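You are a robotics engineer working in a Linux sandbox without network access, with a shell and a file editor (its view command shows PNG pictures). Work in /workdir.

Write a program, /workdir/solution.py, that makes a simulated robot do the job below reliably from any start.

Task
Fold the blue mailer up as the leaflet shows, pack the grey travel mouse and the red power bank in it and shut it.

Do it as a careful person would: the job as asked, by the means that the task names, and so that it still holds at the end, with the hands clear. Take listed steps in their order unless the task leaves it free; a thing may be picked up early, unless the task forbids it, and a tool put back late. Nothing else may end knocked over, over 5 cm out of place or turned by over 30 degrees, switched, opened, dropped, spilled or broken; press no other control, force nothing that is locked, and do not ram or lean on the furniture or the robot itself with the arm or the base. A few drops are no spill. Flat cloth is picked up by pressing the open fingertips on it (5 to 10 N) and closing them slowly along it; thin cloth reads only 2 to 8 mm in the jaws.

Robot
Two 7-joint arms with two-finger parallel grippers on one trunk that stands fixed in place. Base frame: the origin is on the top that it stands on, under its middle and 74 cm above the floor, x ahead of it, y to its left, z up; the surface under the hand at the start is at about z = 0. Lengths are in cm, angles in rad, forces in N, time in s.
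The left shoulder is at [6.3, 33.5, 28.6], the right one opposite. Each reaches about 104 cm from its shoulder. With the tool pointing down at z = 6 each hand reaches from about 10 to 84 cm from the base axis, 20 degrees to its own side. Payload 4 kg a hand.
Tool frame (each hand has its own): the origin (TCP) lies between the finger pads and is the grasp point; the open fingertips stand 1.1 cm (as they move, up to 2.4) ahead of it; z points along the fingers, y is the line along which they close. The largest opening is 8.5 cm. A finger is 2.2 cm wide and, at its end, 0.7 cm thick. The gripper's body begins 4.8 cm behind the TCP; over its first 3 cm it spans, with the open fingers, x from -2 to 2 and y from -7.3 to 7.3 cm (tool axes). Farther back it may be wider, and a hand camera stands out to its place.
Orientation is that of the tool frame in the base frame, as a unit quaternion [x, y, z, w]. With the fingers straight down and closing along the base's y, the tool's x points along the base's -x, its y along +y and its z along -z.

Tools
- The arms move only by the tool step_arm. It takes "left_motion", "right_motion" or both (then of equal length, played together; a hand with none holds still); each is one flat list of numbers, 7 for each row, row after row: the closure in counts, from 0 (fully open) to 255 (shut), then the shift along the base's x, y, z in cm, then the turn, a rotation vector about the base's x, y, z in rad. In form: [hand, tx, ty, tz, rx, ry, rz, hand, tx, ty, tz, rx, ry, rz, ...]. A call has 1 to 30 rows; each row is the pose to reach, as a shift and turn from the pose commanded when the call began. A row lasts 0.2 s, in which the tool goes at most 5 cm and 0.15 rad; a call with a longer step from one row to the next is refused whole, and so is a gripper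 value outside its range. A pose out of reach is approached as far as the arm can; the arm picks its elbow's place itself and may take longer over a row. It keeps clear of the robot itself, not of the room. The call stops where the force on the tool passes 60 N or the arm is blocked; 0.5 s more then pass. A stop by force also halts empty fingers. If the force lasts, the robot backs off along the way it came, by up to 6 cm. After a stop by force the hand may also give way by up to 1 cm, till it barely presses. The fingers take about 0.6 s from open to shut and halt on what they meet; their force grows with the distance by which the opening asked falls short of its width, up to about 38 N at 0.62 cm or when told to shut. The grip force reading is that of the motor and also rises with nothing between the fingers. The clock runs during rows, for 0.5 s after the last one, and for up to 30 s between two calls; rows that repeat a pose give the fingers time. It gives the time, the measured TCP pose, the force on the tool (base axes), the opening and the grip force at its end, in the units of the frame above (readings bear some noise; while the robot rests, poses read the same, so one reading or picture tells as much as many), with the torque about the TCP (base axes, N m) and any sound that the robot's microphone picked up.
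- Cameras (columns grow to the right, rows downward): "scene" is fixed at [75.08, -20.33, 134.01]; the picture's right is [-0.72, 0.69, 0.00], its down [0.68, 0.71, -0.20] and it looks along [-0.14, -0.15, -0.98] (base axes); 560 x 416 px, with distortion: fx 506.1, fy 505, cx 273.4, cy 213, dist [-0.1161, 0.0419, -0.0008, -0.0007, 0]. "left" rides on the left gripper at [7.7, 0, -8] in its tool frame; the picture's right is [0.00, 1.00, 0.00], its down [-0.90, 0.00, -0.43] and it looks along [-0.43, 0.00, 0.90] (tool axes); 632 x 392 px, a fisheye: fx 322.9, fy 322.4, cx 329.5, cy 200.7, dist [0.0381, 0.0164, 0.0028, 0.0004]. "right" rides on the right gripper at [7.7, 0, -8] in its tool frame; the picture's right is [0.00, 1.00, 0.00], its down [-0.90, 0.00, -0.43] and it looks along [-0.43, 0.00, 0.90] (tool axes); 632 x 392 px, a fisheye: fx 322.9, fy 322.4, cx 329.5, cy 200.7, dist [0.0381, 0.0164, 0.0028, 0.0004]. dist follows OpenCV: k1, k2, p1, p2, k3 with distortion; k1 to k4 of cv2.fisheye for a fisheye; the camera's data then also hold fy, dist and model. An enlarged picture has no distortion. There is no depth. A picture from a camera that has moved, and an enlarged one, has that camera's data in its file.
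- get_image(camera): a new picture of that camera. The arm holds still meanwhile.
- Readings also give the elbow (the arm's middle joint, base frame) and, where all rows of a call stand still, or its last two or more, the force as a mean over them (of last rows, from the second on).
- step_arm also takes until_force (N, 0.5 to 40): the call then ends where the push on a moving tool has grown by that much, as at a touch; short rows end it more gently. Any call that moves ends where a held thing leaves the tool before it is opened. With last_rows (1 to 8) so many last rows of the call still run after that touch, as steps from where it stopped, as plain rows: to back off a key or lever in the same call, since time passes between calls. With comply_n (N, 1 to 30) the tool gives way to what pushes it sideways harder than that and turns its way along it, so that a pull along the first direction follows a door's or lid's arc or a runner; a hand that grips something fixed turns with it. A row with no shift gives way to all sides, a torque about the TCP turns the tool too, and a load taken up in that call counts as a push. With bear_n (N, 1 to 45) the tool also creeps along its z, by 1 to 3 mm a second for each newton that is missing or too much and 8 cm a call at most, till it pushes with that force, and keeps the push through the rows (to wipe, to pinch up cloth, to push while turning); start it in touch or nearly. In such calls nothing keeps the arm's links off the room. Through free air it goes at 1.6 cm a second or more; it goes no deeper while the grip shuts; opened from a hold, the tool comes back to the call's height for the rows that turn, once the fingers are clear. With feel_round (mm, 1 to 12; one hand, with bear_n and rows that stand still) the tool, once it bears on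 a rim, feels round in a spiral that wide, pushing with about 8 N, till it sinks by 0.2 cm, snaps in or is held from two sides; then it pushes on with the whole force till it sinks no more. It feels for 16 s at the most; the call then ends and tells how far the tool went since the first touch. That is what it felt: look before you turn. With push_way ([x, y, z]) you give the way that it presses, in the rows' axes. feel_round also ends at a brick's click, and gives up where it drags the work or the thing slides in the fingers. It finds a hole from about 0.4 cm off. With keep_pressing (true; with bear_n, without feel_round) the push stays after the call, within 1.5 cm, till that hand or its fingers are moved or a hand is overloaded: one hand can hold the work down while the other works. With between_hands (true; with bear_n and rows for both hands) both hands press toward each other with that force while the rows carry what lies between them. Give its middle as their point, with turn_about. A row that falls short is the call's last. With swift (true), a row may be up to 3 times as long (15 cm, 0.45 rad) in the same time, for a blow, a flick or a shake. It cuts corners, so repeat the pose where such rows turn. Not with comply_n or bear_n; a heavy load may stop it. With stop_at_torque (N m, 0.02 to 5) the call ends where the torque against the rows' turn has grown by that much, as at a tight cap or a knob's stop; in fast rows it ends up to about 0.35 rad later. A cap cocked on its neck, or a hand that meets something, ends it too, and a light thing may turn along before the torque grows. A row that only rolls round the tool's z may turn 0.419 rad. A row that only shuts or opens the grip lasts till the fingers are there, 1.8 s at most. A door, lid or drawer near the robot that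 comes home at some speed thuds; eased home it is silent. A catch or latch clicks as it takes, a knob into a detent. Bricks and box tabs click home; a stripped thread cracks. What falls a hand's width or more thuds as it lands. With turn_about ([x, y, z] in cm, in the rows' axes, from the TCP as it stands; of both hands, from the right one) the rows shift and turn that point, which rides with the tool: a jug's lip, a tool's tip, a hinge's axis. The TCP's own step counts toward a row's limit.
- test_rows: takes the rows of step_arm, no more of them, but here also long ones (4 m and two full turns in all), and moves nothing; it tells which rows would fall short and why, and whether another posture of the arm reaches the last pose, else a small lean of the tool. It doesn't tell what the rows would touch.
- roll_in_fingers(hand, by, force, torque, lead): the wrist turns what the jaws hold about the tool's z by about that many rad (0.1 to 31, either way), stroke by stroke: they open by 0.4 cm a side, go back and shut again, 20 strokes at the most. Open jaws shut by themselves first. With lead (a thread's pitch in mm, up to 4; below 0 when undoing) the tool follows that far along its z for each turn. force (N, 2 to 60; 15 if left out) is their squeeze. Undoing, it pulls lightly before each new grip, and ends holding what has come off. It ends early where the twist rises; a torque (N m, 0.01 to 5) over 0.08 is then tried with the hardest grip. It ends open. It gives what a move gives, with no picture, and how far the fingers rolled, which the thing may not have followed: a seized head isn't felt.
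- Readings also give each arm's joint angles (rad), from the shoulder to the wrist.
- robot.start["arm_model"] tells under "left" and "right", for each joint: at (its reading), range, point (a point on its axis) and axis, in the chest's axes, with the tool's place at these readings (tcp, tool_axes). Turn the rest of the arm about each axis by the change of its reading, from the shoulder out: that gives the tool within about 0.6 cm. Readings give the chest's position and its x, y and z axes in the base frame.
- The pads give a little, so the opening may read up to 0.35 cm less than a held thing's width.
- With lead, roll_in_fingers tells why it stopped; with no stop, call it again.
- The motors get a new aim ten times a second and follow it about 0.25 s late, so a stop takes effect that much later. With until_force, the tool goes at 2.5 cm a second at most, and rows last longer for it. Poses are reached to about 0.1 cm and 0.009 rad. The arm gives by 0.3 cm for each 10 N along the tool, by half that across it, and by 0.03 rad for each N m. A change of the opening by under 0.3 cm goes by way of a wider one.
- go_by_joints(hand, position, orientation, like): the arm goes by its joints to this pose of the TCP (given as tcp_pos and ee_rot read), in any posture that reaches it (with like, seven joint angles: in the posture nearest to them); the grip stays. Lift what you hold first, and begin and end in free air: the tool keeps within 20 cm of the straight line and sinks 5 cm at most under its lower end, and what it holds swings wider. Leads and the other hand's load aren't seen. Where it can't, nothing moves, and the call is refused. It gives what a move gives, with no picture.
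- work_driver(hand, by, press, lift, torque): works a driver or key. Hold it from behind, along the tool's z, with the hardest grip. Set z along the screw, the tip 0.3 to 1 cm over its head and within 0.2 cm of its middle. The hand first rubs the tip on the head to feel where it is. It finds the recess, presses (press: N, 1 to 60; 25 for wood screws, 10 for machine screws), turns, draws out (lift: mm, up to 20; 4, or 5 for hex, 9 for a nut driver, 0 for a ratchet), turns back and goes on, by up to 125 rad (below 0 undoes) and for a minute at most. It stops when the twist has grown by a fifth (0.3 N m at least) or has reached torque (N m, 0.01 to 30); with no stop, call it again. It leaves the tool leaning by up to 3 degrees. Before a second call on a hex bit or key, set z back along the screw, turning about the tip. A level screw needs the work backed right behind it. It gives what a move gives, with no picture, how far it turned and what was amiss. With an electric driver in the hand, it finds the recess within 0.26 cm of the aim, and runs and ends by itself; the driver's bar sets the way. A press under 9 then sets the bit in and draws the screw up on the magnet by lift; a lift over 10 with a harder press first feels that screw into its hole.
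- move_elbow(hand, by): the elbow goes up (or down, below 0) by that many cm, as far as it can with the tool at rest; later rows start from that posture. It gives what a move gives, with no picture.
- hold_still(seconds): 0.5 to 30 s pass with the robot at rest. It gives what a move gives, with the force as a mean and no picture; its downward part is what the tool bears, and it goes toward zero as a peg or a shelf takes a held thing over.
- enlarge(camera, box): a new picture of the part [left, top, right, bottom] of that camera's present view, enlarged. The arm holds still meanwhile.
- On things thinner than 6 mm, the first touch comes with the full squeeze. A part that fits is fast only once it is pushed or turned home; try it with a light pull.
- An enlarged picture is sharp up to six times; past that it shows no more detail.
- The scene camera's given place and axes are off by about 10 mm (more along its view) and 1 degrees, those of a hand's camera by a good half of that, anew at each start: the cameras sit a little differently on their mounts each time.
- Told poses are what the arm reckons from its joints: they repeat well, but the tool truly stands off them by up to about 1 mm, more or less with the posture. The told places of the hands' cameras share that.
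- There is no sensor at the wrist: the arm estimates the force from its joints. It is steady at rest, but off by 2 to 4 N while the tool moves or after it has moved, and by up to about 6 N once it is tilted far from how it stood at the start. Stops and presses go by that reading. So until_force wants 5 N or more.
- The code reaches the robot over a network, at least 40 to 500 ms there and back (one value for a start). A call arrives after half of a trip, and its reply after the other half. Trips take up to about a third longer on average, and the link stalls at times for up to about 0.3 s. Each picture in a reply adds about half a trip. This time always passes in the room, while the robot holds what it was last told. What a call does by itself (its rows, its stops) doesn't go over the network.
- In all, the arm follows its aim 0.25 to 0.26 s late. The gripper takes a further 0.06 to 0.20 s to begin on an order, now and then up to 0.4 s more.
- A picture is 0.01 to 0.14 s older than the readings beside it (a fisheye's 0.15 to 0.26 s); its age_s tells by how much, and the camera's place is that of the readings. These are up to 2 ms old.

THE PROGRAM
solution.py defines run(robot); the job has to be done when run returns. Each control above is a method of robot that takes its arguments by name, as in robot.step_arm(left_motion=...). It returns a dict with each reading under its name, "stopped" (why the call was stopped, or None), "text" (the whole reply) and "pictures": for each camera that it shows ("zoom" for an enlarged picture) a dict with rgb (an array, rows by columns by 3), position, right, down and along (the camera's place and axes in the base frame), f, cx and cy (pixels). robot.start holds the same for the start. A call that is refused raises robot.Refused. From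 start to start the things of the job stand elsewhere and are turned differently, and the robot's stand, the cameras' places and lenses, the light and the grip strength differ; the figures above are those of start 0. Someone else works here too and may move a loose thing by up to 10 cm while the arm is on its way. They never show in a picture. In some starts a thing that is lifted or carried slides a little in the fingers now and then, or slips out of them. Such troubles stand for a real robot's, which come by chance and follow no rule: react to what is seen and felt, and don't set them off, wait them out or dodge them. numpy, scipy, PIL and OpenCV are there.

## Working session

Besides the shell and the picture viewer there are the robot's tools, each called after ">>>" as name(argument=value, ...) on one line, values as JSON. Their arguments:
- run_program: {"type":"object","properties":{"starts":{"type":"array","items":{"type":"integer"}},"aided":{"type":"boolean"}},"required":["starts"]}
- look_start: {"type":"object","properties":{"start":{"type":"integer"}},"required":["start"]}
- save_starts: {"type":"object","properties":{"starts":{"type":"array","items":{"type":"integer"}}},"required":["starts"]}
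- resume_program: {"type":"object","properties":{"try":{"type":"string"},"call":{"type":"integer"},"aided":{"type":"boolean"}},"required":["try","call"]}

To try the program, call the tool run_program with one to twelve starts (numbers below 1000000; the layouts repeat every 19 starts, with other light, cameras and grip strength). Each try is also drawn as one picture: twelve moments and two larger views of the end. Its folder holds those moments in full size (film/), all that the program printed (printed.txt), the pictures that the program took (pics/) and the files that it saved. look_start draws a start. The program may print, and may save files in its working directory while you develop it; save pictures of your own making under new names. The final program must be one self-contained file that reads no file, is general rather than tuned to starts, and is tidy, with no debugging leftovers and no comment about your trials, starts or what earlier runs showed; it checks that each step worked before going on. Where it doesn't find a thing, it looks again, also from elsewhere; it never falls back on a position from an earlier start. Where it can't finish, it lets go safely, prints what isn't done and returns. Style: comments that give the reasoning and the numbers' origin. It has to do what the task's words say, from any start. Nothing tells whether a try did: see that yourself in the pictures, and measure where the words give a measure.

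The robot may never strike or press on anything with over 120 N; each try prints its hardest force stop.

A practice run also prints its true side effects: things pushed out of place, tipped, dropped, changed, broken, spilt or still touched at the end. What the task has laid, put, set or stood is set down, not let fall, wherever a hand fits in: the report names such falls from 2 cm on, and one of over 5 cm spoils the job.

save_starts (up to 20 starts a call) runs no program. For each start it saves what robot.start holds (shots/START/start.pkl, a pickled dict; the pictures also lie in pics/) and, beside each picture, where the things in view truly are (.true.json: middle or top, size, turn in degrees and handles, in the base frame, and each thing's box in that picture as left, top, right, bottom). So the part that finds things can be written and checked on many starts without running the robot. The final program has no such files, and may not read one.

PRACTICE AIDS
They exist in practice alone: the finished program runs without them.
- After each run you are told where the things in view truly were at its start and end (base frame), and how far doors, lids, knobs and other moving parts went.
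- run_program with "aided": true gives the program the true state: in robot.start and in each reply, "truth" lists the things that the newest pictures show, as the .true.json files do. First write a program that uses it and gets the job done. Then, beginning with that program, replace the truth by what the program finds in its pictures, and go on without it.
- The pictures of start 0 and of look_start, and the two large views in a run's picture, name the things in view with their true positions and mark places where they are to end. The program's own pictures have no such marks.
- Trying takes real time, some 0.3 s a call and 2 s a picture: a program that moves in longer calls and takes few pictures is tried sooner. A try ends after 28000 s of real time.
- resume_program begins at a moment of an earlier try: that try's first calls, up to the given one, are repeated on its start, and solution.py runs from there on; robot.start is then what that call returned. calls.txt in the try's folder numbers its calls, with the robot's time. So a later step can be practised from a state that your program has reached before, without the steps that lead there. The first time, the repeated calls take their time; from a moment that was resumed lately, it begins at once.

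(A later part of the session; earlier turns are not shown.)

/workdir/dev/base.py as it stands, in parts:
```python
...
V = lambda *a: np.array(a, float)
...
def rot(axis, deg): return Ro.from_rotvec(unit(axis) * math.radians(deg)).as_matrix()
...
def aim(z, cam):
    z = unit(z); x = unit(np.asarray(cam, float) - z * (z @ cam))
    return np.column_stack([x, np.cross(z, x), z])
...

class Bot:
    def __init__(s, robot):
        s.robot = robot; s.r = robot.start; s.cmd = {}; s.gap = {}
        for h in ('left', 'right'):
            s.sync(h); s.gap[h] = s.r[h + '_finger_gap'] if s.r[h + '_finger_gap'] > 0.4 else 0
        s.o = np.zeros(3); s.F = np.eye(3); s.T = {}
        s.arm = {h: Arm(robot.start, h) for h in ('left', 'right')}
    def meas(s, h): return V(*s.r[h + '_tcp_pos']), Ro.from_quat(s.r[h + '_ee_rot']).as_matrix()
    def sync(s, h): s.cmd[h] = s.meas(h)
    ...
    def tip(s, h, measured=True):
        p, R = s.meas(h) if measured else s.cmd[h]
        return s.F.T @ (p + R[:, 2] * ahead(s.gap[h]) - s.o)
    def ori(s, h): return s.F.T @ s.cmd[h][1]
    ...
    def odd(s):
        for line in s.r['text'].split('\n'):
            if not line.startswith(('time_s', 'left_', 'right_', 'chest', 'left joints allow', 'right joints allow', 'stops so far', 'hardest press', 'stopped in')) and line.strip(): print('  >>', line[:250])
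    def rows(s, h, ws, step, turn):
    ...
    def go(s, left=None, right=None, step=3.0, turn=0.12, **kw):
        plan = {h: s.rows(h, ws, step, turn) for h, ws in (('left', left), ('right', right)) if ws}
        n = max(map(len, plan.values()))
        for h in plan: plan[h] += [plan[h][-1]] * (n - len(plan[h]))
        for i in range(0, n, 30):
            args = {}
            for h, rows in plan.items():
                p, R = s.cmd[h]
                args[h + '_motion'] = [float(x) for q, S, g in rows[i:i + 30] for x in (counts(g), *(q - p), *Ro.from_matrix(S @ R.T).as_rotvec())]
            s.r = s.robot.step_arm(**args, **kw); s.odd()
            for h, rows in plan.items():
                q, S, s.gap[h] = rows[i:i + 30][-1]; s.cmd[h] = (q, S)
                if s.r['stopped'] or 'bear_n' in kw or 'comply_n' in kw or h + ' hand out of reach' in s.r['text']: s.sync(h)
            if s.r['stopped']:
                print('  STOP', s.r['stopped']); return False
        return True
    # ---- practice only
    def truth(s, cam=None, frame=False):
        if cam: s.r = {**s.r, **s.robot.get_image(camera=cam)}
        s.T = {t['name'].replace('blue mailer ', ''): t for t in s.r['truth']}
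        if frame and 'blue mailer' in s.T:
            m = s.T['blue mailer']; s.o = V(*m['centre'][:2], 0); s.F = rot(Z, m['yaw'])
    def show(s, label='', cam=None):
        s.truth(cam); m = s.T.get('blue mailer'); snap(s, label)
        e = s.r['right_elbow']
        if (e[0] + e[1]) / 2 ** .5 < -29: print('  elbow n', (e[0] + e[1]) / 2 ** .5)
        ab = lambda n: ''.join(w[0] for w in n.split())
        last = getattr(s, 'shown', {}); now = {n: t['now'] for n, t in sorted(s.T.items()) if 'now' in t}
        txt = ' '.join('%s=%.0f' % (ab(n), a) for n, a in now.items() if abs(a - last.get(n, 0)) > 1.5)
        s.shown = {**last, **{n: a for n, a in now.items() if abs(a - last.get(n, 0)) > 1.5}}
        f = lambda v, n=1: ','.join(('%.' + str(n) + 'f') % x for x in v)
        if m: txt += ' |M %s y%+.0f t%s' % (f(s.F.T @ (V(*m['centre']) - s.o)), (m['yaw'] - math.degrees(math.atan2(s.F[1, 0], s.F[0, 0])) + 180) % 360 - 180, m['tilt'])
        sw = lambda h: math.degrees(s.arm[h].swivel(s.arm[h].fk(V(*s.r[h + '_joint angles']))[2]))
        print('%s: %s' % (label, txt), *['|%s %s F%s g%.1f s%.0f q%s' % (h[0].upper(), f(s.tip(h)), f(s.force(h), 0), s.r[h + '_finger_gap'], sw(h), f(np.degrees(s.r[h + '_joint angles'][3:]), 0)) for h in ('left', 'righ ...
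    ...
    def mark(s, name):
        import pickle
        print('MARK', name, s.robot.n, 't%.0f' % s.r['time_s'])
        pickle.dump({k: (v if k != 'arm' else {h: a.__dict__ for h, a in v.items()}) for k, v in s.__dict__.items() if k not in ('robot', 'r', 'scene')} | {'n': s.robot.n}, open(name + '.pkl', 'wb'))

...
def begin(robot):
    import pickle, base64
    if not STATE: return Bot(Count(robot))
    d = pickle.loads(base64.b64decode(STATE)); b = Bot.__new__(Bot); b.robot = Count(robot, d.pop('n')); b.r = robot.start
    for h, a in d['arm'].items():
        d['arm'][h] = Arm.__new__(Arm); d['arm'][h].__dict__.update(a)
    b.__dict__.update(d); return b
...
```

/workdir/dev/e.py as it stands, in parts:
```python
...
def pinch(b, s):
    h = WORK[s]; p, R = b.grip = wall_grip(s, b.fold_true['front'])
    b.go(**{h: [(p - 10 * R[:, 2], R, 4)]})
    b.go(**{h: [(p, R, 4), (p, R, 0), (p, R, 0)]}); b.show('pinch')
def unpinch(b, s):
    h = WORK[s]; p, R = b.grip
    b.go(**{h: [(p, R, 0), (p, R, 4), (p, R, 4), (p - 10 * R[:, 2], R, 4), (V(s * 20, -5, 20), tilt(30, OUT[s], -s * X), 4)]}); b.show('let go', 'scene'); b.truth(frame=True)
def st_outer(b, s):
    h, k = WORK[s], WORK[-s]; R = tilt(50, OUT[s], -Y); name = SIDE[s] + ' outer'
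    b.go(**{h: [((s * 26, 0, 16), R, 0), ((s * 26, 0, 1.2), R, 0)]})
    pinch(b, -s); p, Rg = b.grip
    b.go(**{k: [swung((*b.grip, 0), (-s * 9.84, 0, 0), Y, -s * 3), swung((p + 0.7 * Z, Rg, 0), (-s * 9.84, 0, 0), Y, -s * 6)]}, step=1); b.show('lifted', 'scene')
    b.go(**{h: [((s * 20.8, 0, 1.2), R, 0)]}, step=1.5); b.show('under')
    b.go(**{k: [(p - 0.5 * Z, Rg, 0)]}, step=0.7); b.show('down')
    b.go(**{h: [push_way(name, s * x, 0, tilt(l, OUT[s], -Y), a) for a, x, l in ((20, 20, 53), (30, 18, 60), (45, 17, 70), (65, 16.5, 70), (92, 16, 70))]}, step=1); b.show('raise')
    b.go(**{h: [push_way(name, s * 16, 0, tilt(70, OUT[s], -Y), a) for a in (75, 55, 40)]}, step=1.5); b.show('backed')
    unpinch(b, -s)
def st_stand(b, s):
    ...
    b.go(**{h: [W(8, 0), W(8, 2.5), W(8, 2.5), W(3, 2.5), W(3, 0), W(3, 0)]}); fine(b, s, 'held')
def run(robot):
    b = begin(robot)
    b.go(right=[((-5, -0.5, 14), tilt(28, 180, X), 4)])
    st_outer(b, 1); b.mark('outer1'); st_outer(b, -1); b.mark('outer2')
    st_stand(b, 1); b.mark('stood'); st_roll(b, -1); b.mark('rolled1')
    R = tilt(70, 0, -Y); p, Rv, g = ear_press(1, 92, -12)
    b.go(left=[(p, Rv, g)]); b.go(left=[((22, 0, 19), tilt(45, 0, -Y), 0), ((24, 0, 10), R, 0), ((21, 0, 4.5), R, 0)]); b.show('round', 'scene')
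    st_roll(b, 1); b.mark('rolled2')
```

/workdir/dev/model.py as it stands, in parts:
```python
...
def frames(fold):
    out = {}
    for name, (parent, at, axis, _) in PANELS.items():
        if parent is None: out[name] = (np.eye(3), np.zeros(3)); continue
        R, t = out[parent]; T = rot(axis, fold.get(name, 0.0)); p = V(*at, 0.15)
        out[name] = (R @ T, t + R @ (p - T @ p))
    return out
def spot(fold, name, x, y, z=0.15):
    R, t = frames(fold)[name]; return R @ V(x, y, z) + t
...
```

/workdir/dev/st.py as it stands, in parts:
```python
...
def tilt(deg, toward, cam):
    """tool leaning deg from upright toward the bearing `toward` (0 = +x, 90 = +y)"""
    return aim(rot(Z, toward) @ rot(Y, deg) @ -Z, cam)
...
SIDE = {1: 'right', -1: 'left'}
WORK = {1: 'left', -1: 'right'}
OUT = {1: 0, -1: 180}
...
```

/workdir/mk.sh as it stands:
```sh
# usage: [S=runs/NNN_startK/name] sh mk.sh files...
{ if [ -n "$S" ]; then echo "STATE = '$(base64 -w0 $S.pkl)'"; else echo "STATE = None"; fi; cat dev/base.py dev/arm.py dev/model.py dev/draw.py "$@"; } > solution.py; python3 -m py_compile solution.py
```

```bash
cd /workdir && grep -v "elbow n" runs/038_start17/printed.txt | head -26 | cut -c1-210; grep "elbow n" runs/038_start17/printed.txt | head -20 | cut -c10-16 | tr '\n' ' '
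```

```text
pinch:  |M 0.0,0.0,0.2 y+0 t0 |L 26.0,-0.0,1.1 F0,-3,1 g0.0 s30 q122,-95,21,91 |R -3.5,-7.2,3.1 F-0,2,0 g0.3 s-50 q65,23,83,72
lifted: fw=63 low=3 |M -0.1,-0.1,1.6 y+0 t6 |R -3.9,-7.3,4.5 F-1,2,-1 g0.3 s-53 q63,21,85,76
under:  |M -0.1,-0.1,1.7 y+0 t6 |L 20.7,-0.1,1.1 F2,-3,0 g0.0 s30 q120,-107,21,95
down: low=1 riw=6 row=12 rwt=7 |M 0.0,0.0,0.2 y+0 t0 |R -3.5,-7.3,3.1 F-4,2,10 g0.3 s-50 q64,23,83,72
raise: fw=65 rbe=89 rfe=89 riw=-4 row=89 rwt=2 |M -0.1,-0.1,0.2 y+1 t0 |L 10.1,-0.1,6.3 F1,-4,-1 g0.0 s39 q114,-113,35,104
backed: rbe=83 rfe=84 row=45 |M -0.1,-0.1,0.2 y+0 t0 |L 15.1,-0.1,3.4 F-1,-4,1 g0.0 s38 q116,-105,37,105
let go:  |M -0.1,0.0,0.2 y+0 t0 |R -20.0,-4.9,20.0 F-0,1,0 g4.0 s-53 q75,19,81,94
MARK outer1 89 t199
pinch: bw=67 row=43 |M -6.8,0.9,5.6 y-30 t67 |L 3.5,-7.4,3.1 F1,-1,0 g0.0 s12 q41,-26,73,56 |R -25.9,0.1,1.1 F-1,2,-0 g0.0 s-38 q69,1,79,39
lifted:  |M -6.8,0.9,5.6 y-30 t67 |L 3.9,-7.3,4.5 F1,-4,-0 g0.0 s15 q49,-29,67,63
under:  |M -6.8,0.9,5.6 y-30 t67 |R -20.8,0.1,1.2 F-2,2,0 g0.0 s-38 q78,-1,71,37
down:  |M -6.8,0.9,5.6 y-30 t67 |L 3.5,-7.4,2.6 F2,-5,4 g0.0 s12 q41,-26,73,57
raise:  |M -6.8,0.9,5.6 y-30 t67 |R -9.9,0.1,6.2 F-2,3,0 g0.0 s-47 q85,-10,72,38
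backed:  |M -6.8,0.9,5.6 y-30 t67 |R -15.0,0.2,3.4 F-2,2,-1 g0.0 s-46 q75,-8,79,40
let go:  |M -6.7,1.0,5.6 y-30 t67 |L 20.1,-5.0,19.9 F0,-4,-0 g4.0 s8 q96,-28,44,78
MARK outer2 100 t224
on ears: bw=64 fw=92 rfe=88 row=41 |M -0.1,-0.7,5.3 y+0 t60 |L 9.8,-0.2,7.1 F0,-1,10 g7.9 s5 q38,3,77,64
stood: bw=68 |M -0.1,-0.6,5.2 y+0 t58 |L 9.8,-0.3,5.9 F4,-2,25 g6.8 s5 q36,3,78,64
pressed:  |M -0.1,-0.5,5.2 y+0 t59
MARK stood 105 t234
  >> the right upper arm leant on something, up to 85 N
  STOP stopped in row 4 (right hand): the arm was blocked (upper arm on something outside); the commanded pose is now the measured one
  >> the right upper arm leant on something, up to 51 N
  STOP stopped in row 2 (right hand): the arm was blocked (upper arm on something outside); the commanded pose is now the measured one
open: bw=66 |M -0.1,-0.5,5.2 y+0 t58 |R -6.8,-3.2,3.7 F-3,0,-0 g2.1 s-46 q83,-9,73,41
  >> the right upper arm leant on something, up to 59 N
 -29.92  -29.92  -29.06  -29.06  -30.05  -30.69  -30.68  -30.68  -30.68  -30.68  -32.81  -32.60  -32.54  -32.54  -32.54  -32.54  -32.54  -32.54  -32.44  -32.52 
```

```bash
cd /workdir
python3 - <<'E'
s=open('dev/base.py').read()
s=s.replace("""        plan = {h: s.rows(h, ws, step, turn)""","""        e = s.r['right_elbow']
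        if right and (e[0] + e[1]) / 2 ** .5 < -24:
            s.r = s.robot.move_elbow(hand='right', by=4); s.odd(); print('  elbow raised', round((e[0] + e[1]) / 2 ** .5), round(sum(s.r['right_elbow'][:2]) / 2 ** .5))
        plan = {h: s.rows(h, ws, step, turn)""")
s=s.replace("""            if s.r['stopped']:
                print('  STOP', s.r['stopped']); return False""","""            if s.r['stopped']:
                print('  STOP', s.r['stopped'][:110])
                if 'blocked' in s.r['stopped'] or 'limit' in s.r['stopped']: raise Halt()
                return False""")
s=s.replace("class Bot:","class Halt(Exception): pass\nclass Bot:")
s=s.replace("""        f = lambda v, n=1""","""        if m and m['tilt'] > 40: print('TIPPED', label); raise Halt()
        f = lambda v, n=1""")
s+='''
def run(robot):
    b = begin(robot)
    try: main(b)
    except Halt: print('halted')
'''
open('dev/base.py','w').write(s)
s=open('dev/e.py').read()
s=s.replace("for a in (75, 55, 40)]}, step=1.5); b.show('backed')","for a in (75, 55, 40)]}, step=1.5); b.show('backed')\n    if s > 0: clear(b, s)")
s=s.replace("def st_outer(","def clear(b, s):\n    b.go(**{WORK[s]: [((s * 24, 0, 5), tilt(65, OUT[s], -Y), 0), ((s * 26, 0, 17), tilt(45, OUT[s], -Y), 0)]})\ndef st_outer(")
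s=s.replace("""def run(robot):
    b = begin(robot)
    b.go(right=[((-5, -0.5, 14), tilt(28, 180, X), 4)])
    st_outer(b, 1); b.mark('outer1'); st_outer""","""def main(b):
    clear(b, 1); st_outer""")
s=s.replace("""(V(s * 20, -5, 20), tilt(30, OUT[s], -s * X), 4)]})""","""(V(s * 14, -5, 20), tilt(30, OUT[s], -s * X), 4)]})""")
s=s.replace("""b.go(**{h: [(p - 10 * R[:, 2], R, 4)]})
    b.go(**{h: [(p, R, 4), (p, R, 0)""","""b.go(**{h: [(p - 16 * R[:, 2], R, 4)]})
    b.go(**{h: [(p, R, 4), (p, R, 0)""")
open('dev/e.py','w').write(s)
E
S=runs/038_start17/outer1 sh mk.sh dev/st.py dev/e.py
```

```text
(no output)
```

>>> resume_program(try="038_start17", call=89, aided=true)

```text
start 17: the program ran to its end; ended at 296 s after 44 calls; force stops 0; side effects: lost box right side is still touched; lost box right inner is still touched; lost box left side is still touched; lost box left inner is still touched; picture: runs/039_start17/film.png
truly, at the start (base frame, cm): blue mailer middle [49.7, -31.3, 0.2], turned 147.0 degrees; grey travel mouse middle [61.4, -70.6, 1.1], turned 25.0 degrees; blue mailer inside top [49.4, -31.7, 0.3], turned 147.0 degrees; red power bank middle [27.0, -33.6, 0.9], turned 0.0 degrees; leaflet middle [36.2, -74.2, 13.3], turned 137.0 degrees; blue mailer right front ear middle [44.3, -17.3, 0.2], turned to -0.0 degrees (shut 90.0, open 0.0); blue mailer left lid wing middle [49.2, -52.5, 0.2], turned to 0.0 degrees (shut 90.0, open 0.0); blue mailer front wall middle [54.6, -23.8, 0.2], turned to 0.0 degrees (shut 90.0, open 0.0); blue mailer tuck flap middle [35.3, -53.6, 0.2], turned to -0.0 degrees (shut 90.0, open 0.0); blue mailer lid middle [39.9, -46.4, 0.2], turned to -0.0 degrees (shut 90.0, open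 0.0); blue mailer left back ear middle [55.0, -45.4, 0.2], turned to 0.0 degrees (shut 90.0, open 0.0); blue mailer right outer wall middle [38.7, -24.3, 0.2], turned to -0.0 degrees (shut 90.0, open 0.0); blue mailer right wall top middle [35.8, -22.4, 0.2], turned to 0.0 degrees (shut 90.0, open 0.0); blue mailer right inner wall middle [32.9, -20.6, 0.2], turned to 0.0 degrees (shut 90.0, open 0.0); blue mailer back wall middle [44.8, -39.0, 0.2], turned to -0.0 degrees (shut 90.0, open 0.0); blue mailer left front ear middle [64.7, -30.4, 0.2], turned to -0.0 degrees (shut 90.0, open 0.0)
truly, at the end (base frame, cm): blue mailer middle [46.2, -21.6, 0.2], turned 95.0 degrees; grey travel mouse middle [61.4, -70.6, 1.1], turned 25.0 degrees; blue mailer inside top [45.8, -21.6, 0.3], turned 95.0 degrees; red power bank middle [16.4, -31.9, 0.9], turned 20.0 degrees; blue mailer right outer wall middle [45.3, -11.8, 3.3], turned to 89.6 degrees (shut 90.0, open 0.0); blue mailer right inner wall middle [45.4, -12.4, 3.3], turned to 87.0 degrees (shut 90.0, open 0.0); blue mailer left wall top middle [47.1, -31.1, 6.5], turned to 87.4 degrees (shut 90.0, open 0.0); blue mailer left inner wall middle [47.1, -30.7, 3.4], turned to 93.0 degrees (shut 90.0, open 0.0); blue mailer left outer wall middle [47.1, -31.4, 3.3], turned to 89.6 degrees (shut 90.0, open 0.0); blue mailer right wall top middle [45.4, -12.1, 6.5], turned to 93.5 degrees (shut 90.0, open 0.0); blue mailer right front ear middle [48.6, -11.8, 3.2], turned to 89.5 degrees (shut 90.0, open 0.0); blue mailer right back ear middle [42.1, -12.4, 3.2], turned to 89.5 degrees (shut 90.0, open 0.0); blue mailer left front ear middle [50.3, -30.8, 3.1], turned to 89.5 degrees (shut 90.0, open 0.0); blue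 mailer left back ear middle [43.8, -31.4, 3.2], turned to 89.5 degrees (shut 90.0, open 0.0); blue mailer left lid wing middle [41.0, -33.1, 12.3], turned to 0.0 degrees (shut 90.0, open 0.0); blue mailer right lid wing middle [39.1, -11.2, 12.3], turned to -0.0 degrees (shut 90.0, open 0.0)
truly, parts that move: blue mailer right front ear turns from 90 (shut) to 0 (open) degrees: -0 at the start, -0 to 90.1 on the way, 89.5 at the end; blue mailer left lid wing turns from 90 (shut) to 0 (open) degrees: 0 at the start, 0 to 0 on the way, 0 at the end; blue mailer front wall turns from 90 (shut) to 0 (open) degrees: 0 at the start, 0 to 90.8 on the way, 90.7 at the end; blue mailer tuck flap turns from 90 (shut) to 0 (open) degrees: -0 at the start, -0 to 0.4 on the way, 0.4 at the end; blue mailer lid turns from 90 (shut) to 0 (open) degrees: -0 at the start, -1.4 to 0.5 on the way, -1.4 at the end; blue mailer left back ear turns from 90 (shut) to 0 (open) degrees: 0 at the start, 0 to 90 on the way, 89.5 at the end; blue mailer right outer wall turns from 90 (shut) to 0 (open) degrees: -0 at the start, -0 to 90.5 on the way, 89.6 at the end; blue mailer right wall top turns from 90 (shut) to 0 (open) degrees: 0 at the start, -1 to 98.8 on the way, 93.5 at the end
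0 |R -7.8,0.1,5.2 F-1,2,2 g6.2 s-11 q100,-35,60,55
      [90.4, 66.4, 10.4] tab [-2.94  8.14]
roll135: liw=29 lwt=99 |M 0.0,0.0,0.2 y+0 t0 |R -8.0,0.0,3.2 F-0,-0,3 g4.0 s-3 q109,-28,41,39
      [90.4, 99.4, 29.3] tab [-4.17  2.31]
roll178: liw=77 lwt=88 |M -0.3,0.0,0.3 y+0 t1 |R -9.3,0.0,3.5 F3,-0,-1 g1.8 s-1 q110,-24,39,34
      [89.0, 87.8, 77.2] tab [-7.52  0.34]
shut: liw=110 lwt=70 |M -0.3,0.0,0.2 y+0 t0 |R -9.8,0.1,3.5 F-6,1,5 g1.0 s7 q112,-13,34,15
      [90.3, 69.9, 110.1] tab [-9.21  0.29]
  >> heard: click, click
drag: liw=100 lwt=80 |M -0.3,0.0,0.2 y+0 t0 |R -9.8,-0.1,2.6 F-3,7,36 g1.0 s7 q113,-13,32,15
      [90.3, 80.5, 99.9] tab [-9.22  0.17]
off: row=29 |M -0.3,0.0,0.2 y+0 t0 |R -9.4,0.1,8.0 F-1,1,-1 g2.5 s7 q111,-11,41,13
      [89.6, 80.7, 98.5] tab [-9.09  0.17]
home: liw=93 lwt=87 |M -0.3,0.0,0.2 y+0 t0 |R -9.4,0.0,6.6 F-0,5,19 g0.0 s7 q111,-11,39,13
      [89.6, 86.7, 92.7] tab [-9.1  0.1]
held:  |M -0.3,0.0,0.2 y+0 t0 |R -9.7,0.0,3.0 F-4,1,1 g1.0 s7 q112,-14,33,15
      [90.2, 87.6, 92.9] tab [-9.23  0.09]
MARK rolled1 119 t266
round: bw=89 l=-1 rbe=83 |M 0.1,0.1,0.2 y+0 t0 |L 21.2,0.2,2.9 F-0,-6,1 g0.0 s30 q118,-92,43,98 |R -9.4,0.0,3.0 F0,1,2 g1.0 s7 q112,-14,33,16
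open: rbe=90 rfe=90 riw=-6 row=90 rwt=8 |M 0.0,0.1,0.3 y+0 t1 |L 10.8,0.2,4.9 F6,-4,1 g7.4 s35 q113,-109,39,101
roll80: riw=17 rwt=83 |M 0.0,0.1,0.2 y+0 t0 |L 8.1,0.2,3.7 F2,-3,3 g6.2 s36 q107,-110,7,84
      [90.2, 83.1, 16.9] tab [2.85 5.4 ]
roll135: riw=46 rwt=99 |M 0.1,0.1,0.2 y+0 t0 |L 8.3,0.2,1.7 F-2,-3,3 g4.1 s51 q90,-120,-39,89
      [90.0, 98.8, 45.9] tab [5.48 1.13]
roll178: riw=87 rwt=81 |M 0.4,0.2,0.2 y+0 t0 |L 9.4,0.3,1.9 F-9,-3,-2 g1.9 s50 q85,-123,-50,91 |R -9.1,0.1,3.1 F7,1,3 g1.0 s7 q113,-14,34,15
      [89.0, 80.9, 87.3] tab [7.87 0.34]
shut: riw=110 rwt=70 |M 0.1,0.1,0.2 y+0 t0 |L 9.6,0.2,2.0 F-1,-3,3 g0.9 s49 q69,-128,-69,95 |R -9.4,0.1,3.0 F3,1,1 g1.0 s7 q113,-14,33,16
      [90.0, 69.7, 110.4] tab [9.22 0.29]
  >> heard: click, click
drag: riw=99 rwt=81 |M 0.1,0.1,0.2 y+0 t0 |L 9.6,0.1,1.4 F6,3,31 g0.9 s49 q69,-127,-69,95
      [90.0, 81.4, 99.0] tab [9.22 0.16]
off: riw=97 |M 0.1,0.1,0.2 y+0 t0 |L 9.7,0.2,6.5 F0,-2,-1 g2.5 s50 q67,-130,-74,97
      [89.6, 81.9, 97.4] tab [9.1  0.16]
home: riw=86 rwt=94 |M 0.0,0.1,0.2 y+0 t0 |L 9.5,0.2,6.5 F7,3,35 g0.0 s50 q68,-129,-73,96
      [90.5, 93.8, 86.5] tab [9.21 0.01]
held:  |M 0.1,0.2,0.2 y+0 t0 |L 9.6,0.2,1.4 F-4,-1,0 g0.9 s49 q69,-128,-69,95
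      [89.6, 93.5, 87.0] tab [9.23 0.02]
MARK rolled2 133 t296
```

```bash
cd /workdir
grep -v "elbow n" runs/039_start17/printed.txt | head -20 | cut -c1-200; python3 -c "
import cv2; im=cv2.imread('runs/039_start17/film.png'); cv2.imwrite('pics/s.png',im[600:])"; python3 - <<'E'
import cv2
im=cv2.imread('/workdir/pics/leaf.png'); print(im.shape)
E
```

```text
  elbow raised -27 -24
pinch: row=41 |M 0.1,-0.1,0.2 y+0 t0 |L 3.5,-7.4,3.1 F-0,-5,3 g0.3 s13 q41,-25,73,56 |R -25.9,0.1,1.1 F-1,2,0 g0.0 s-23 q69,-12,80,48
lifted: fw=61 |M 0.2,-0.1,1.5 y+0 t7 |L 3.9,-7.4,4.4 F-1,-4,3 g0.3 s15 q49,-29,68,63
  >> right hand out of reach, approached as far as the arm can: row 1
  elbow raised -26 -20
under:  |M 0.2,-0.1,1.5 y+0 t7 |R -20.8,0.0,1.2 F-4,2,0 g0.0 s-9 q79,-28,76,58
down: fw=65 liw=5 low=10 lwt=5 |M 0.3,-0.2,0.3 y+0 t1 |L 3.5,-7.3,2.8 F1,-2,6 g0.3 s12 q41,-26,73,56
raise: lbe=87 lfe=87 liw=1 low=85 lwt=2 |M 0.6,-0.3,0.2 y+0 t0 |R -10.0,0.1,6.2 F-4,2,-1 g0.0 s-17 q85,-35,81,60
backed: lbe=84 lfe=81 low=41 |M 0.5,-0.2,0.2 y+0 t0 |R -15.0,0.1,3.4 F-1,2,-0 g0.0 s-16 q76,-32,87,60
let go: fw=63 |M 0.5,-0.2,0.2 y+0 t0 |L 14.1,-5.0,20.0 F0,-3,1 g4.0 s9 q89,-24,44,69
MARK outer2 103 t229
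on ears: fw=67 |M 0.0,0.0,0.2 y+0 t0 |L 9.7,-0.1,6.4 F1,-3,7 g8.0 s-1 q70,-2,58,38
stood: fw=90 lfe=86 row=30 |M 0.0,0.0,0.2 y+0 t0 |L 9.8,-0.0,4.5 F-1,-2,9 g2.0 s-1 q70,-2,58,38
pressed: lbe=86 rbe=84 rfe=86 |M 0.0,0.0,0.2 y+0 t0
MARK stood 108 t243
open: lbe=90 lfe=90 liw=6 low=90 lwt=7 |M 0.0,0.0,0.2 y+0 t0 |R -10.5,0.1,6.4 F-3,1,-1 g7.4 s-16 q86,-36,80,60
roll80: liw=10 lwt=66 |M 0.0,0.0,0.2 y+0 t0 |R -7.8,0.1,5.2 F-1,2,2 g6.2 s-11 q100,-35,60,55
      [90.4, 66.4, 10.4] tab [-2.94  8.14]
roll135: liw=29 lwt=99 |M 0.0,0.0,0.2 y+0 t0 |R -8.0,0.0,3.2 F-0,-0,3 g4.0 s-3 q109,-28,41,39
      [90.4, 99.4, 29.3] tab [-4.17  2.31]
(1242, 1680, 3)
```

View /workdir/pics/s.png

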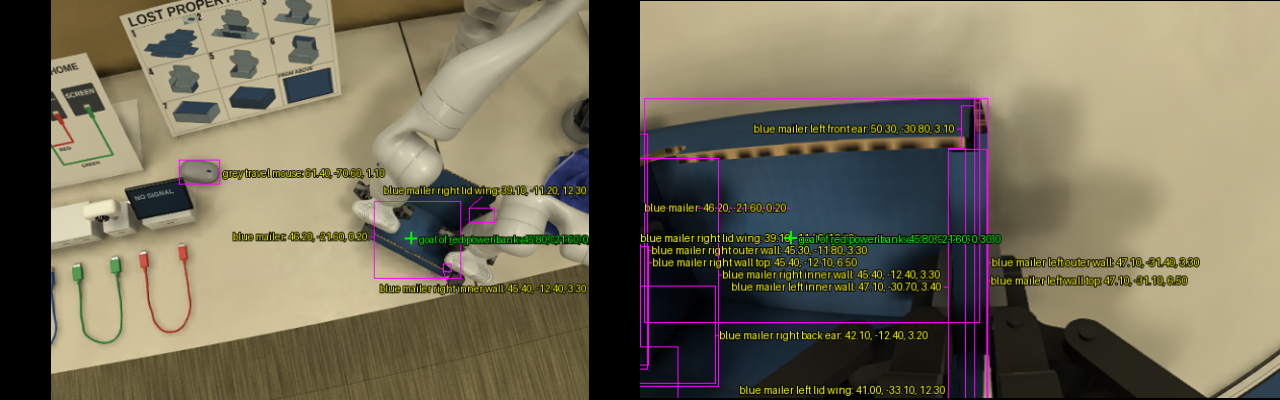

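View /workdir/pics/leaf.png

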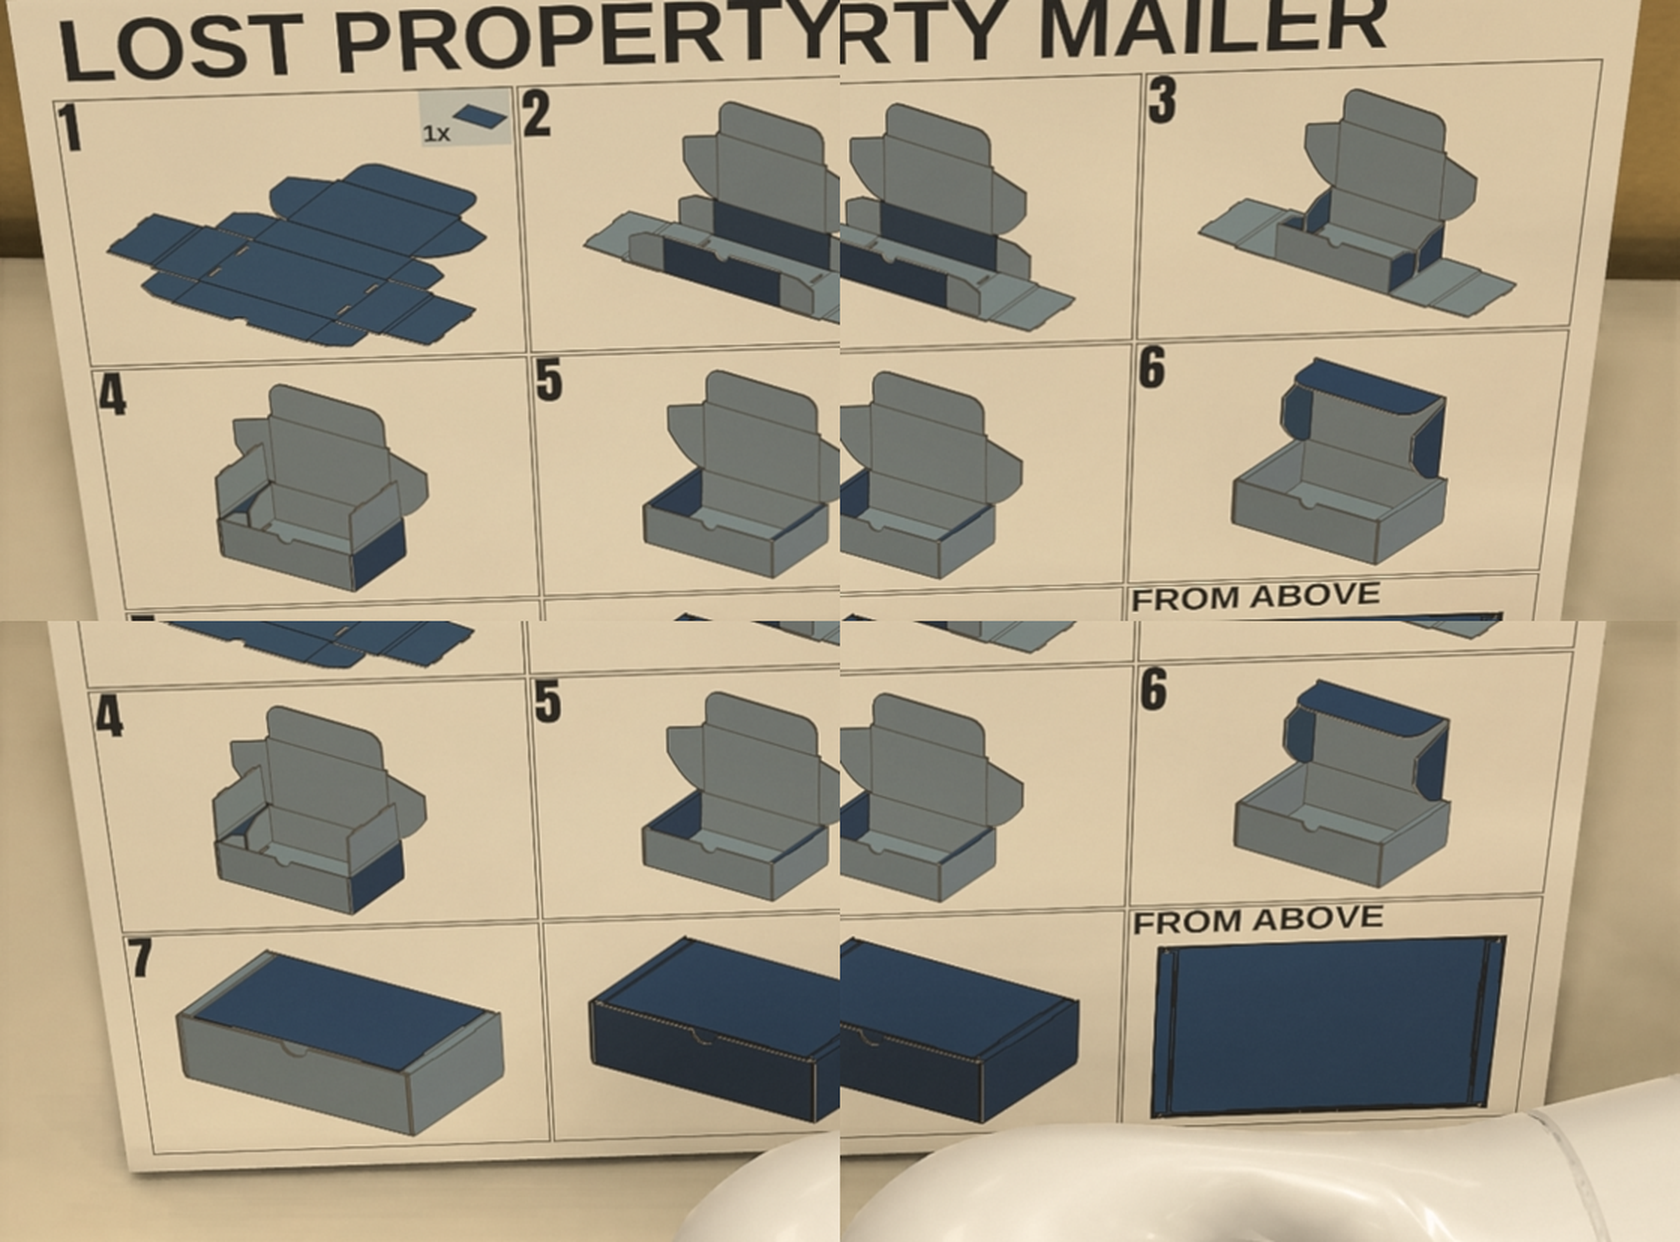

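```bash
cd /workdir && cat dev/e.py | sed -n '1,/^def main/p' | sed '$d' >> dev/st.py
cat > dev/e.py <<'E'
BOX = {'front': 90, 'back': 90}
def leave_end(b, s):
    h = WORK[s]; R = tilt(0, 0, -Y)
    b.go(**{h: [(b.tip(h, False), R, 2.5)] * 2 + [((s * 9.5, -1.5, 10), R, 2.5), ((s * 20, -4, 14), R, 2.5)]}); b.sync(h)
def st_tuck(b):
    def grip(a, gap, back=0):
        fold = {**BOX, 'tuck': a}; R = frames(fold)['tuck'][0]
        T = aim(R @ rot(Z, 8) @ -X, R @ Y)
        return spot(fold, 'tuck', 5.0, 26.3) - back * T[:, 2], T, gap
    p, R, g = grip(0, 4, 14)
    b.go(left=[((22, 0, 19), tilt(45, 0, -Y), 4), (p, R, g)]); b.show('beside')
    b.go(left=[grip(0, 4), grip(0, 0), grip(0, 0)]); b.show('pinch')
    b.go(left=[grip(a, 0) for a in range(10, 111, 10)], step=1); b.show('turned', 'scene')
    b.go(left=[grip(a, 0) for a in (95, 80, 65, 55)] + [grip(55, 3), grip(55, 3), grip(55, 3, 14)], step=2); b.show('rel', 'scene')
def wing_way(s, a, gap=None, r=3.8):
    n = SIDE[s] + ' wing'; R = tilt(68, OUT[s], Z)
    B = spot({**BOX, n: a}, n, s * (8.7 + r), 17.4, 0)
    if a < 90: B = B + Y * 0.7 * math.cos(math.radians(a))
    g = max(6.05 - B[1], 0 if a > 90 else 4.2) if gap is None else gap
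    return (B + Y * g / 2 + V(s * 0.4 * math.sin(math.radians(a)), 0, 0), R, g)
def st_wing(b, s):
    h = WORK[s]; p, R, g = wing_way(s, 0)
    b.go(**{h: [((s * 22, 3, 16), R, g), ((s * 21, 12, 14), R, g), (p + Y * 2.5, R, g)]}); b.show('behind')
    for part in ((0, 15, 30, 45), (60, 75, 90), (105, 120, 135, 150, 165)):
        b.go(**{h: [wing_way(s, a) for a in part]}, step=0.7); b.show('wing%d' % part[-1])
    p, R, g = wing_way(s, 180); p[1] = 5.8
    b.go(**{h: [(p, R, 0)] * 4}); b.show('flat')
    b.go(**{h: [(p, R, 1), (p - 1.5 * Y, R, 5), (p - 1.5 * Y - 14 * R[:, 2], R, 5)]}, step=2); b.show('rel', 'scene')
def hold_end(b, s):
    h = WORK[s]; R = tilt(0, 0, -Y); W = lambda z, g: ((s * 9.5, -1.5, z), R, g)
    b.go(**{h: [((s * 20, -4, 16), R, 3), W(10, 3), W(3, 3), W(3, 0), W(3, 0), W(2.6, 0)]}); b.show('hold')
def main(b):
    leave_end(b, 1); b.go(right=[(b.tip('right', False) - 0.4 * Z, b.ori('right'), 0)])
    st_tuck(b); b.mark('tuck'); st_wing(b, 1); b.mark('wing1')
    leave_end(b, -1); b.truth('scene', frame=True); b.show('free')
E
S=runs/039_start17/rolled2 sh mk.sh dev/st.py dev/e.py
```

```text
(no output)
```

>>> resume_program(try="039_start17", call=133, aided=true)

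```text
start 17: the program ran to its end; ended at 340 s after 17 calls; force stops 2, the hardest at 60 N; side effects: none; picture: runs/040_start17/film.png
truly, at the start (base frame, cm): blue mailer middle [49.7, -31.3, 0.2], turned 147.0 degrees; grey travel mouse middle [61.4, -70.6, 1.1], turned 25.0 degrees; blue mailer inside top [49.4, -31.7, 0.3], turned 147.0 degrees; red power bank middle [27.0, -33.6, 0.9], turned 0.0 degrees; leaflet middle [36.2, -74.2, 13.3], turned 137.0 degrees; blue mailer right front ear middle [44.3, -17.3, 0.2], turned to -0.0 degrees (shut 90.0, open 0.0); blue mailer left lid wing middle [49.2, -52.5, 0.2], turned to 0.0 degrees (shut 90.0, open 0.0); blue mailer front wall middle [54.6, -23.8, 0.2], turned to 0.0 degrees (shut 90.0, open 0.0); blue mailer tuck flap middle [35.3, -53.6, 0.2], turned to -0.0 degrees (shut 90.0, open 0.0); blue mailer lid middle [39.9, -46.4, 0.2], turned to -0.0 degrees (shut 90.0, open 0.0); blue mailer left back ear middle [55.0, -45.4, 0.2], turned to 0.0 degrees (shut 90.0, open 0.0); blue mailer right outer wall middle [38.7, -24.3, 0.2], turned to -0.0 degrees (shut 90.0, open 0.0); blue mailer right wall top middle [35.8, -22.4, 0.2], turned to 0.0 degrees (shut 90.0, open 0.0); blue mailer right inner wall middle [32.9, -20.6, 0.2], turned to 0.0 degrees (shut 90.0, open 0.0); blue mailer back wall middle [44.8, -39.0, 0.2], turned to -0.0 degrees (shut 90.0, open 0.0); blue mailer left front ear middle [64.7, -30.4, 0.2], turned to -0.0 degrees (shut 90.0, open 0.0)
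truly, at the end (base frame, cm): blue mailer middle [46.6, -22.3, 0.2], turned 94.0 degrees; grey travel mouse middle [61.4, -70.6, 1.1], turned 25.0 degrees; blue mailer inside top [46.2, -22.3, 0.3], turned 94.0 degrees; red power bank middle [16.4, -31.9, 0.9], turned 20.0 degrees; blue mailer right inner wall middle [45.5, -5.9, 7.8], turned to 2.3 degrees (shut 90.0, open 0.0); blue mailer right lid wing middle [41.6, -14.0, 12.4], turned to 92.0 degrees (shut 90.0, open 0.0); blue mailer right wall top middle [45.6, -8.0, 5.1], turned to 1.6 degrees (shut 90.0, open 0.0); blue mailer left lid wing middle [40.7, -33.8, 12.2], turned to 0.0 degrees (shut 90.0, open 0.0); blue mailer left wall top middle [47.3, -31.8, 6.5], turned to 84.1 degrees (shut 90.0, open 0.0); blue mailer left front ear middle [50.5, -31.5, 3.1], turned to 89.5 degrees (shut 90.0, open 0.0); blue mailer left outer wall middle [47.3, -32.1, 3.3], turned to 89.6 degrees (shut 90.0, open 0.0); blue mailer left inner wall middle [47.3, -31.4, 3.4], turned to 95.2 degrees (shut 90.0, open 0.0); blue mailer right back ear middle [42.5, -12.8, 3.3], turned to 83.5 degrees (shut 90.0, open 0.0); blue mailer right outer wall middle [45.8, -10.4, 2.5], turned to 48.1 degrees (shut 90.0, open 0.0); blue mailer right front ear middle [49.2, -12.5, 3.1], turned to 87.5 degrees (shut 90.0, open 0.0); blue mailer tuck flap middle [41.2, -22.7, 20.0], turned to 45.2 degrees (shut 90.0, open 0.0)
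truly, parts that move: blue mailer right front ear turns from 90 (shut) to 0 (open) degrees: -0 at the start, -0 to 90 on the way, 87.5 at the end; blue mailer left lid wing turns from 90 (shut) to 0 (open) degrees: 0 at the start, 0 to 0 on the way, 0 at the end; blue mailer front wall turns from 90 (shut) to 0 (open) degrees: 0 at the start, 0 to 91.2 on the way, 91 at the end; blue mailer tuck flap turns from 90 (shut) to 0 (open) degrees: -0 at the start, -0.6 to 113 on the way, 45.2 at the end; blue mailer lid turns from 90 (shut) to 0 (open) degrees: -0 at the start, -1.4 to 2.2 on the way, -1.4 at the end; blue mailer left back ear turns from 90 (shut) to 0 (open) degrees: 0 at the start, 0 to 90 on the way, 89.5 at the end; blue mailer right outer wall turns from 90 (shut) to 0 (open) degrees: -0 at the start, -0 to 90.4 on the way, 48.1 at the end; blue mailer right wall top turns from 90 (shut) to 0 (open) degrees: 0 at the start, -11.8 to 10.1 on the way, 1.6 at the end
beside: liw=96 lwt=85 riw=2 |M -0.4,0.1,0.2 y+0 t0 |L 18.9,5.8,22.5 F-1,-4,-1 g4.0 s-15 q135,-103,97,175 |R -9.8,0.0,2.9 F0,2,8 g1.0 s7 q113,-14,33,16
pinch: l=2 |M -0.4,0.1,0.2 y+0 t0 |L 5.0,5.9,20.5 F0,-4,2 g0.3 s-9 q124,-124,86,168
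turned: bw=84 rlw=-4 tf=113 |M -0.6,-0.7,0.2 y-2 t0 |L 5.0,4.1,17.1 F2,3,5 g0.3 s5 q108,-108,87,65 |R -10.0,-0.4,2.9 F-4,-6,9 g1.0 s7 q111,-15,36,16
rel: rlw=-1 rwt=2 |M -0.3,-0.1,0.2 y+0 t0 |L 18.9,2.2,20.5 F-3,-4,-1 g3.0 s-9 q120,-95,94,116 |R -9.8,-0.1,2.9 F1,-1,10 g1.0 s7 q112,-14,34,15
MARK tuck 141 t316
behind: rbe=83 |M -0.3,0.0,0.2 y+0 t0 |L 12.5,11.4,11.6 F-1,-3,1 g4.2 s94 q136,-30,-38,126
wing45: rlw=43 |M -0.3,-0.3,0.2 y-1 t0 |L 11.8,5.9,11.7 F2,0,1 g4.2 s87 q127,-35,-25,129
wing90: rlw=83 row=49 |M -0.3,-0.2,0.2 y-1 t0 |L 9.3,4.1,11.6 F1,-3,1 g4.2 s86 q122,-37,-22,130
  STOP stopped in row 9 (left hand): the held thing left the tool; the commanded pose is now the measured one
wing165: rlw=163 tf=45 |M -0.6,-0.3,0.2 y-1 t0 |L 5.3,5.4,11.5 F0,-5,0 g1.3 s88 q119,-36,-27,128 |R -10.1,-0.2,2.9 F-1,-1,1 g1.0 s7 q112,-14,34,15
flat: rlw=172 |M -0.7,-0.2,0.2 y-1 t1 |L 5.1,5.8,11.6 F3,-4,0 g0.7 s89 q120,-34,-28,127
rel: bw=87 l=-1 rlw=92 |M -0.6,-0.2,0.2 y-1 t0 |L 17.9,4.3,17.0 F-1,-5,0 g5.0 s76 q129,-44,-11,130
MARK wing1 148 t337
free: rfe=88 |M 0.0,0.0,0.2 y+0 t0 |R -19.9,-4.5,14.3 F1,1,1 g2.5 s8 q94,-10,58,24
```

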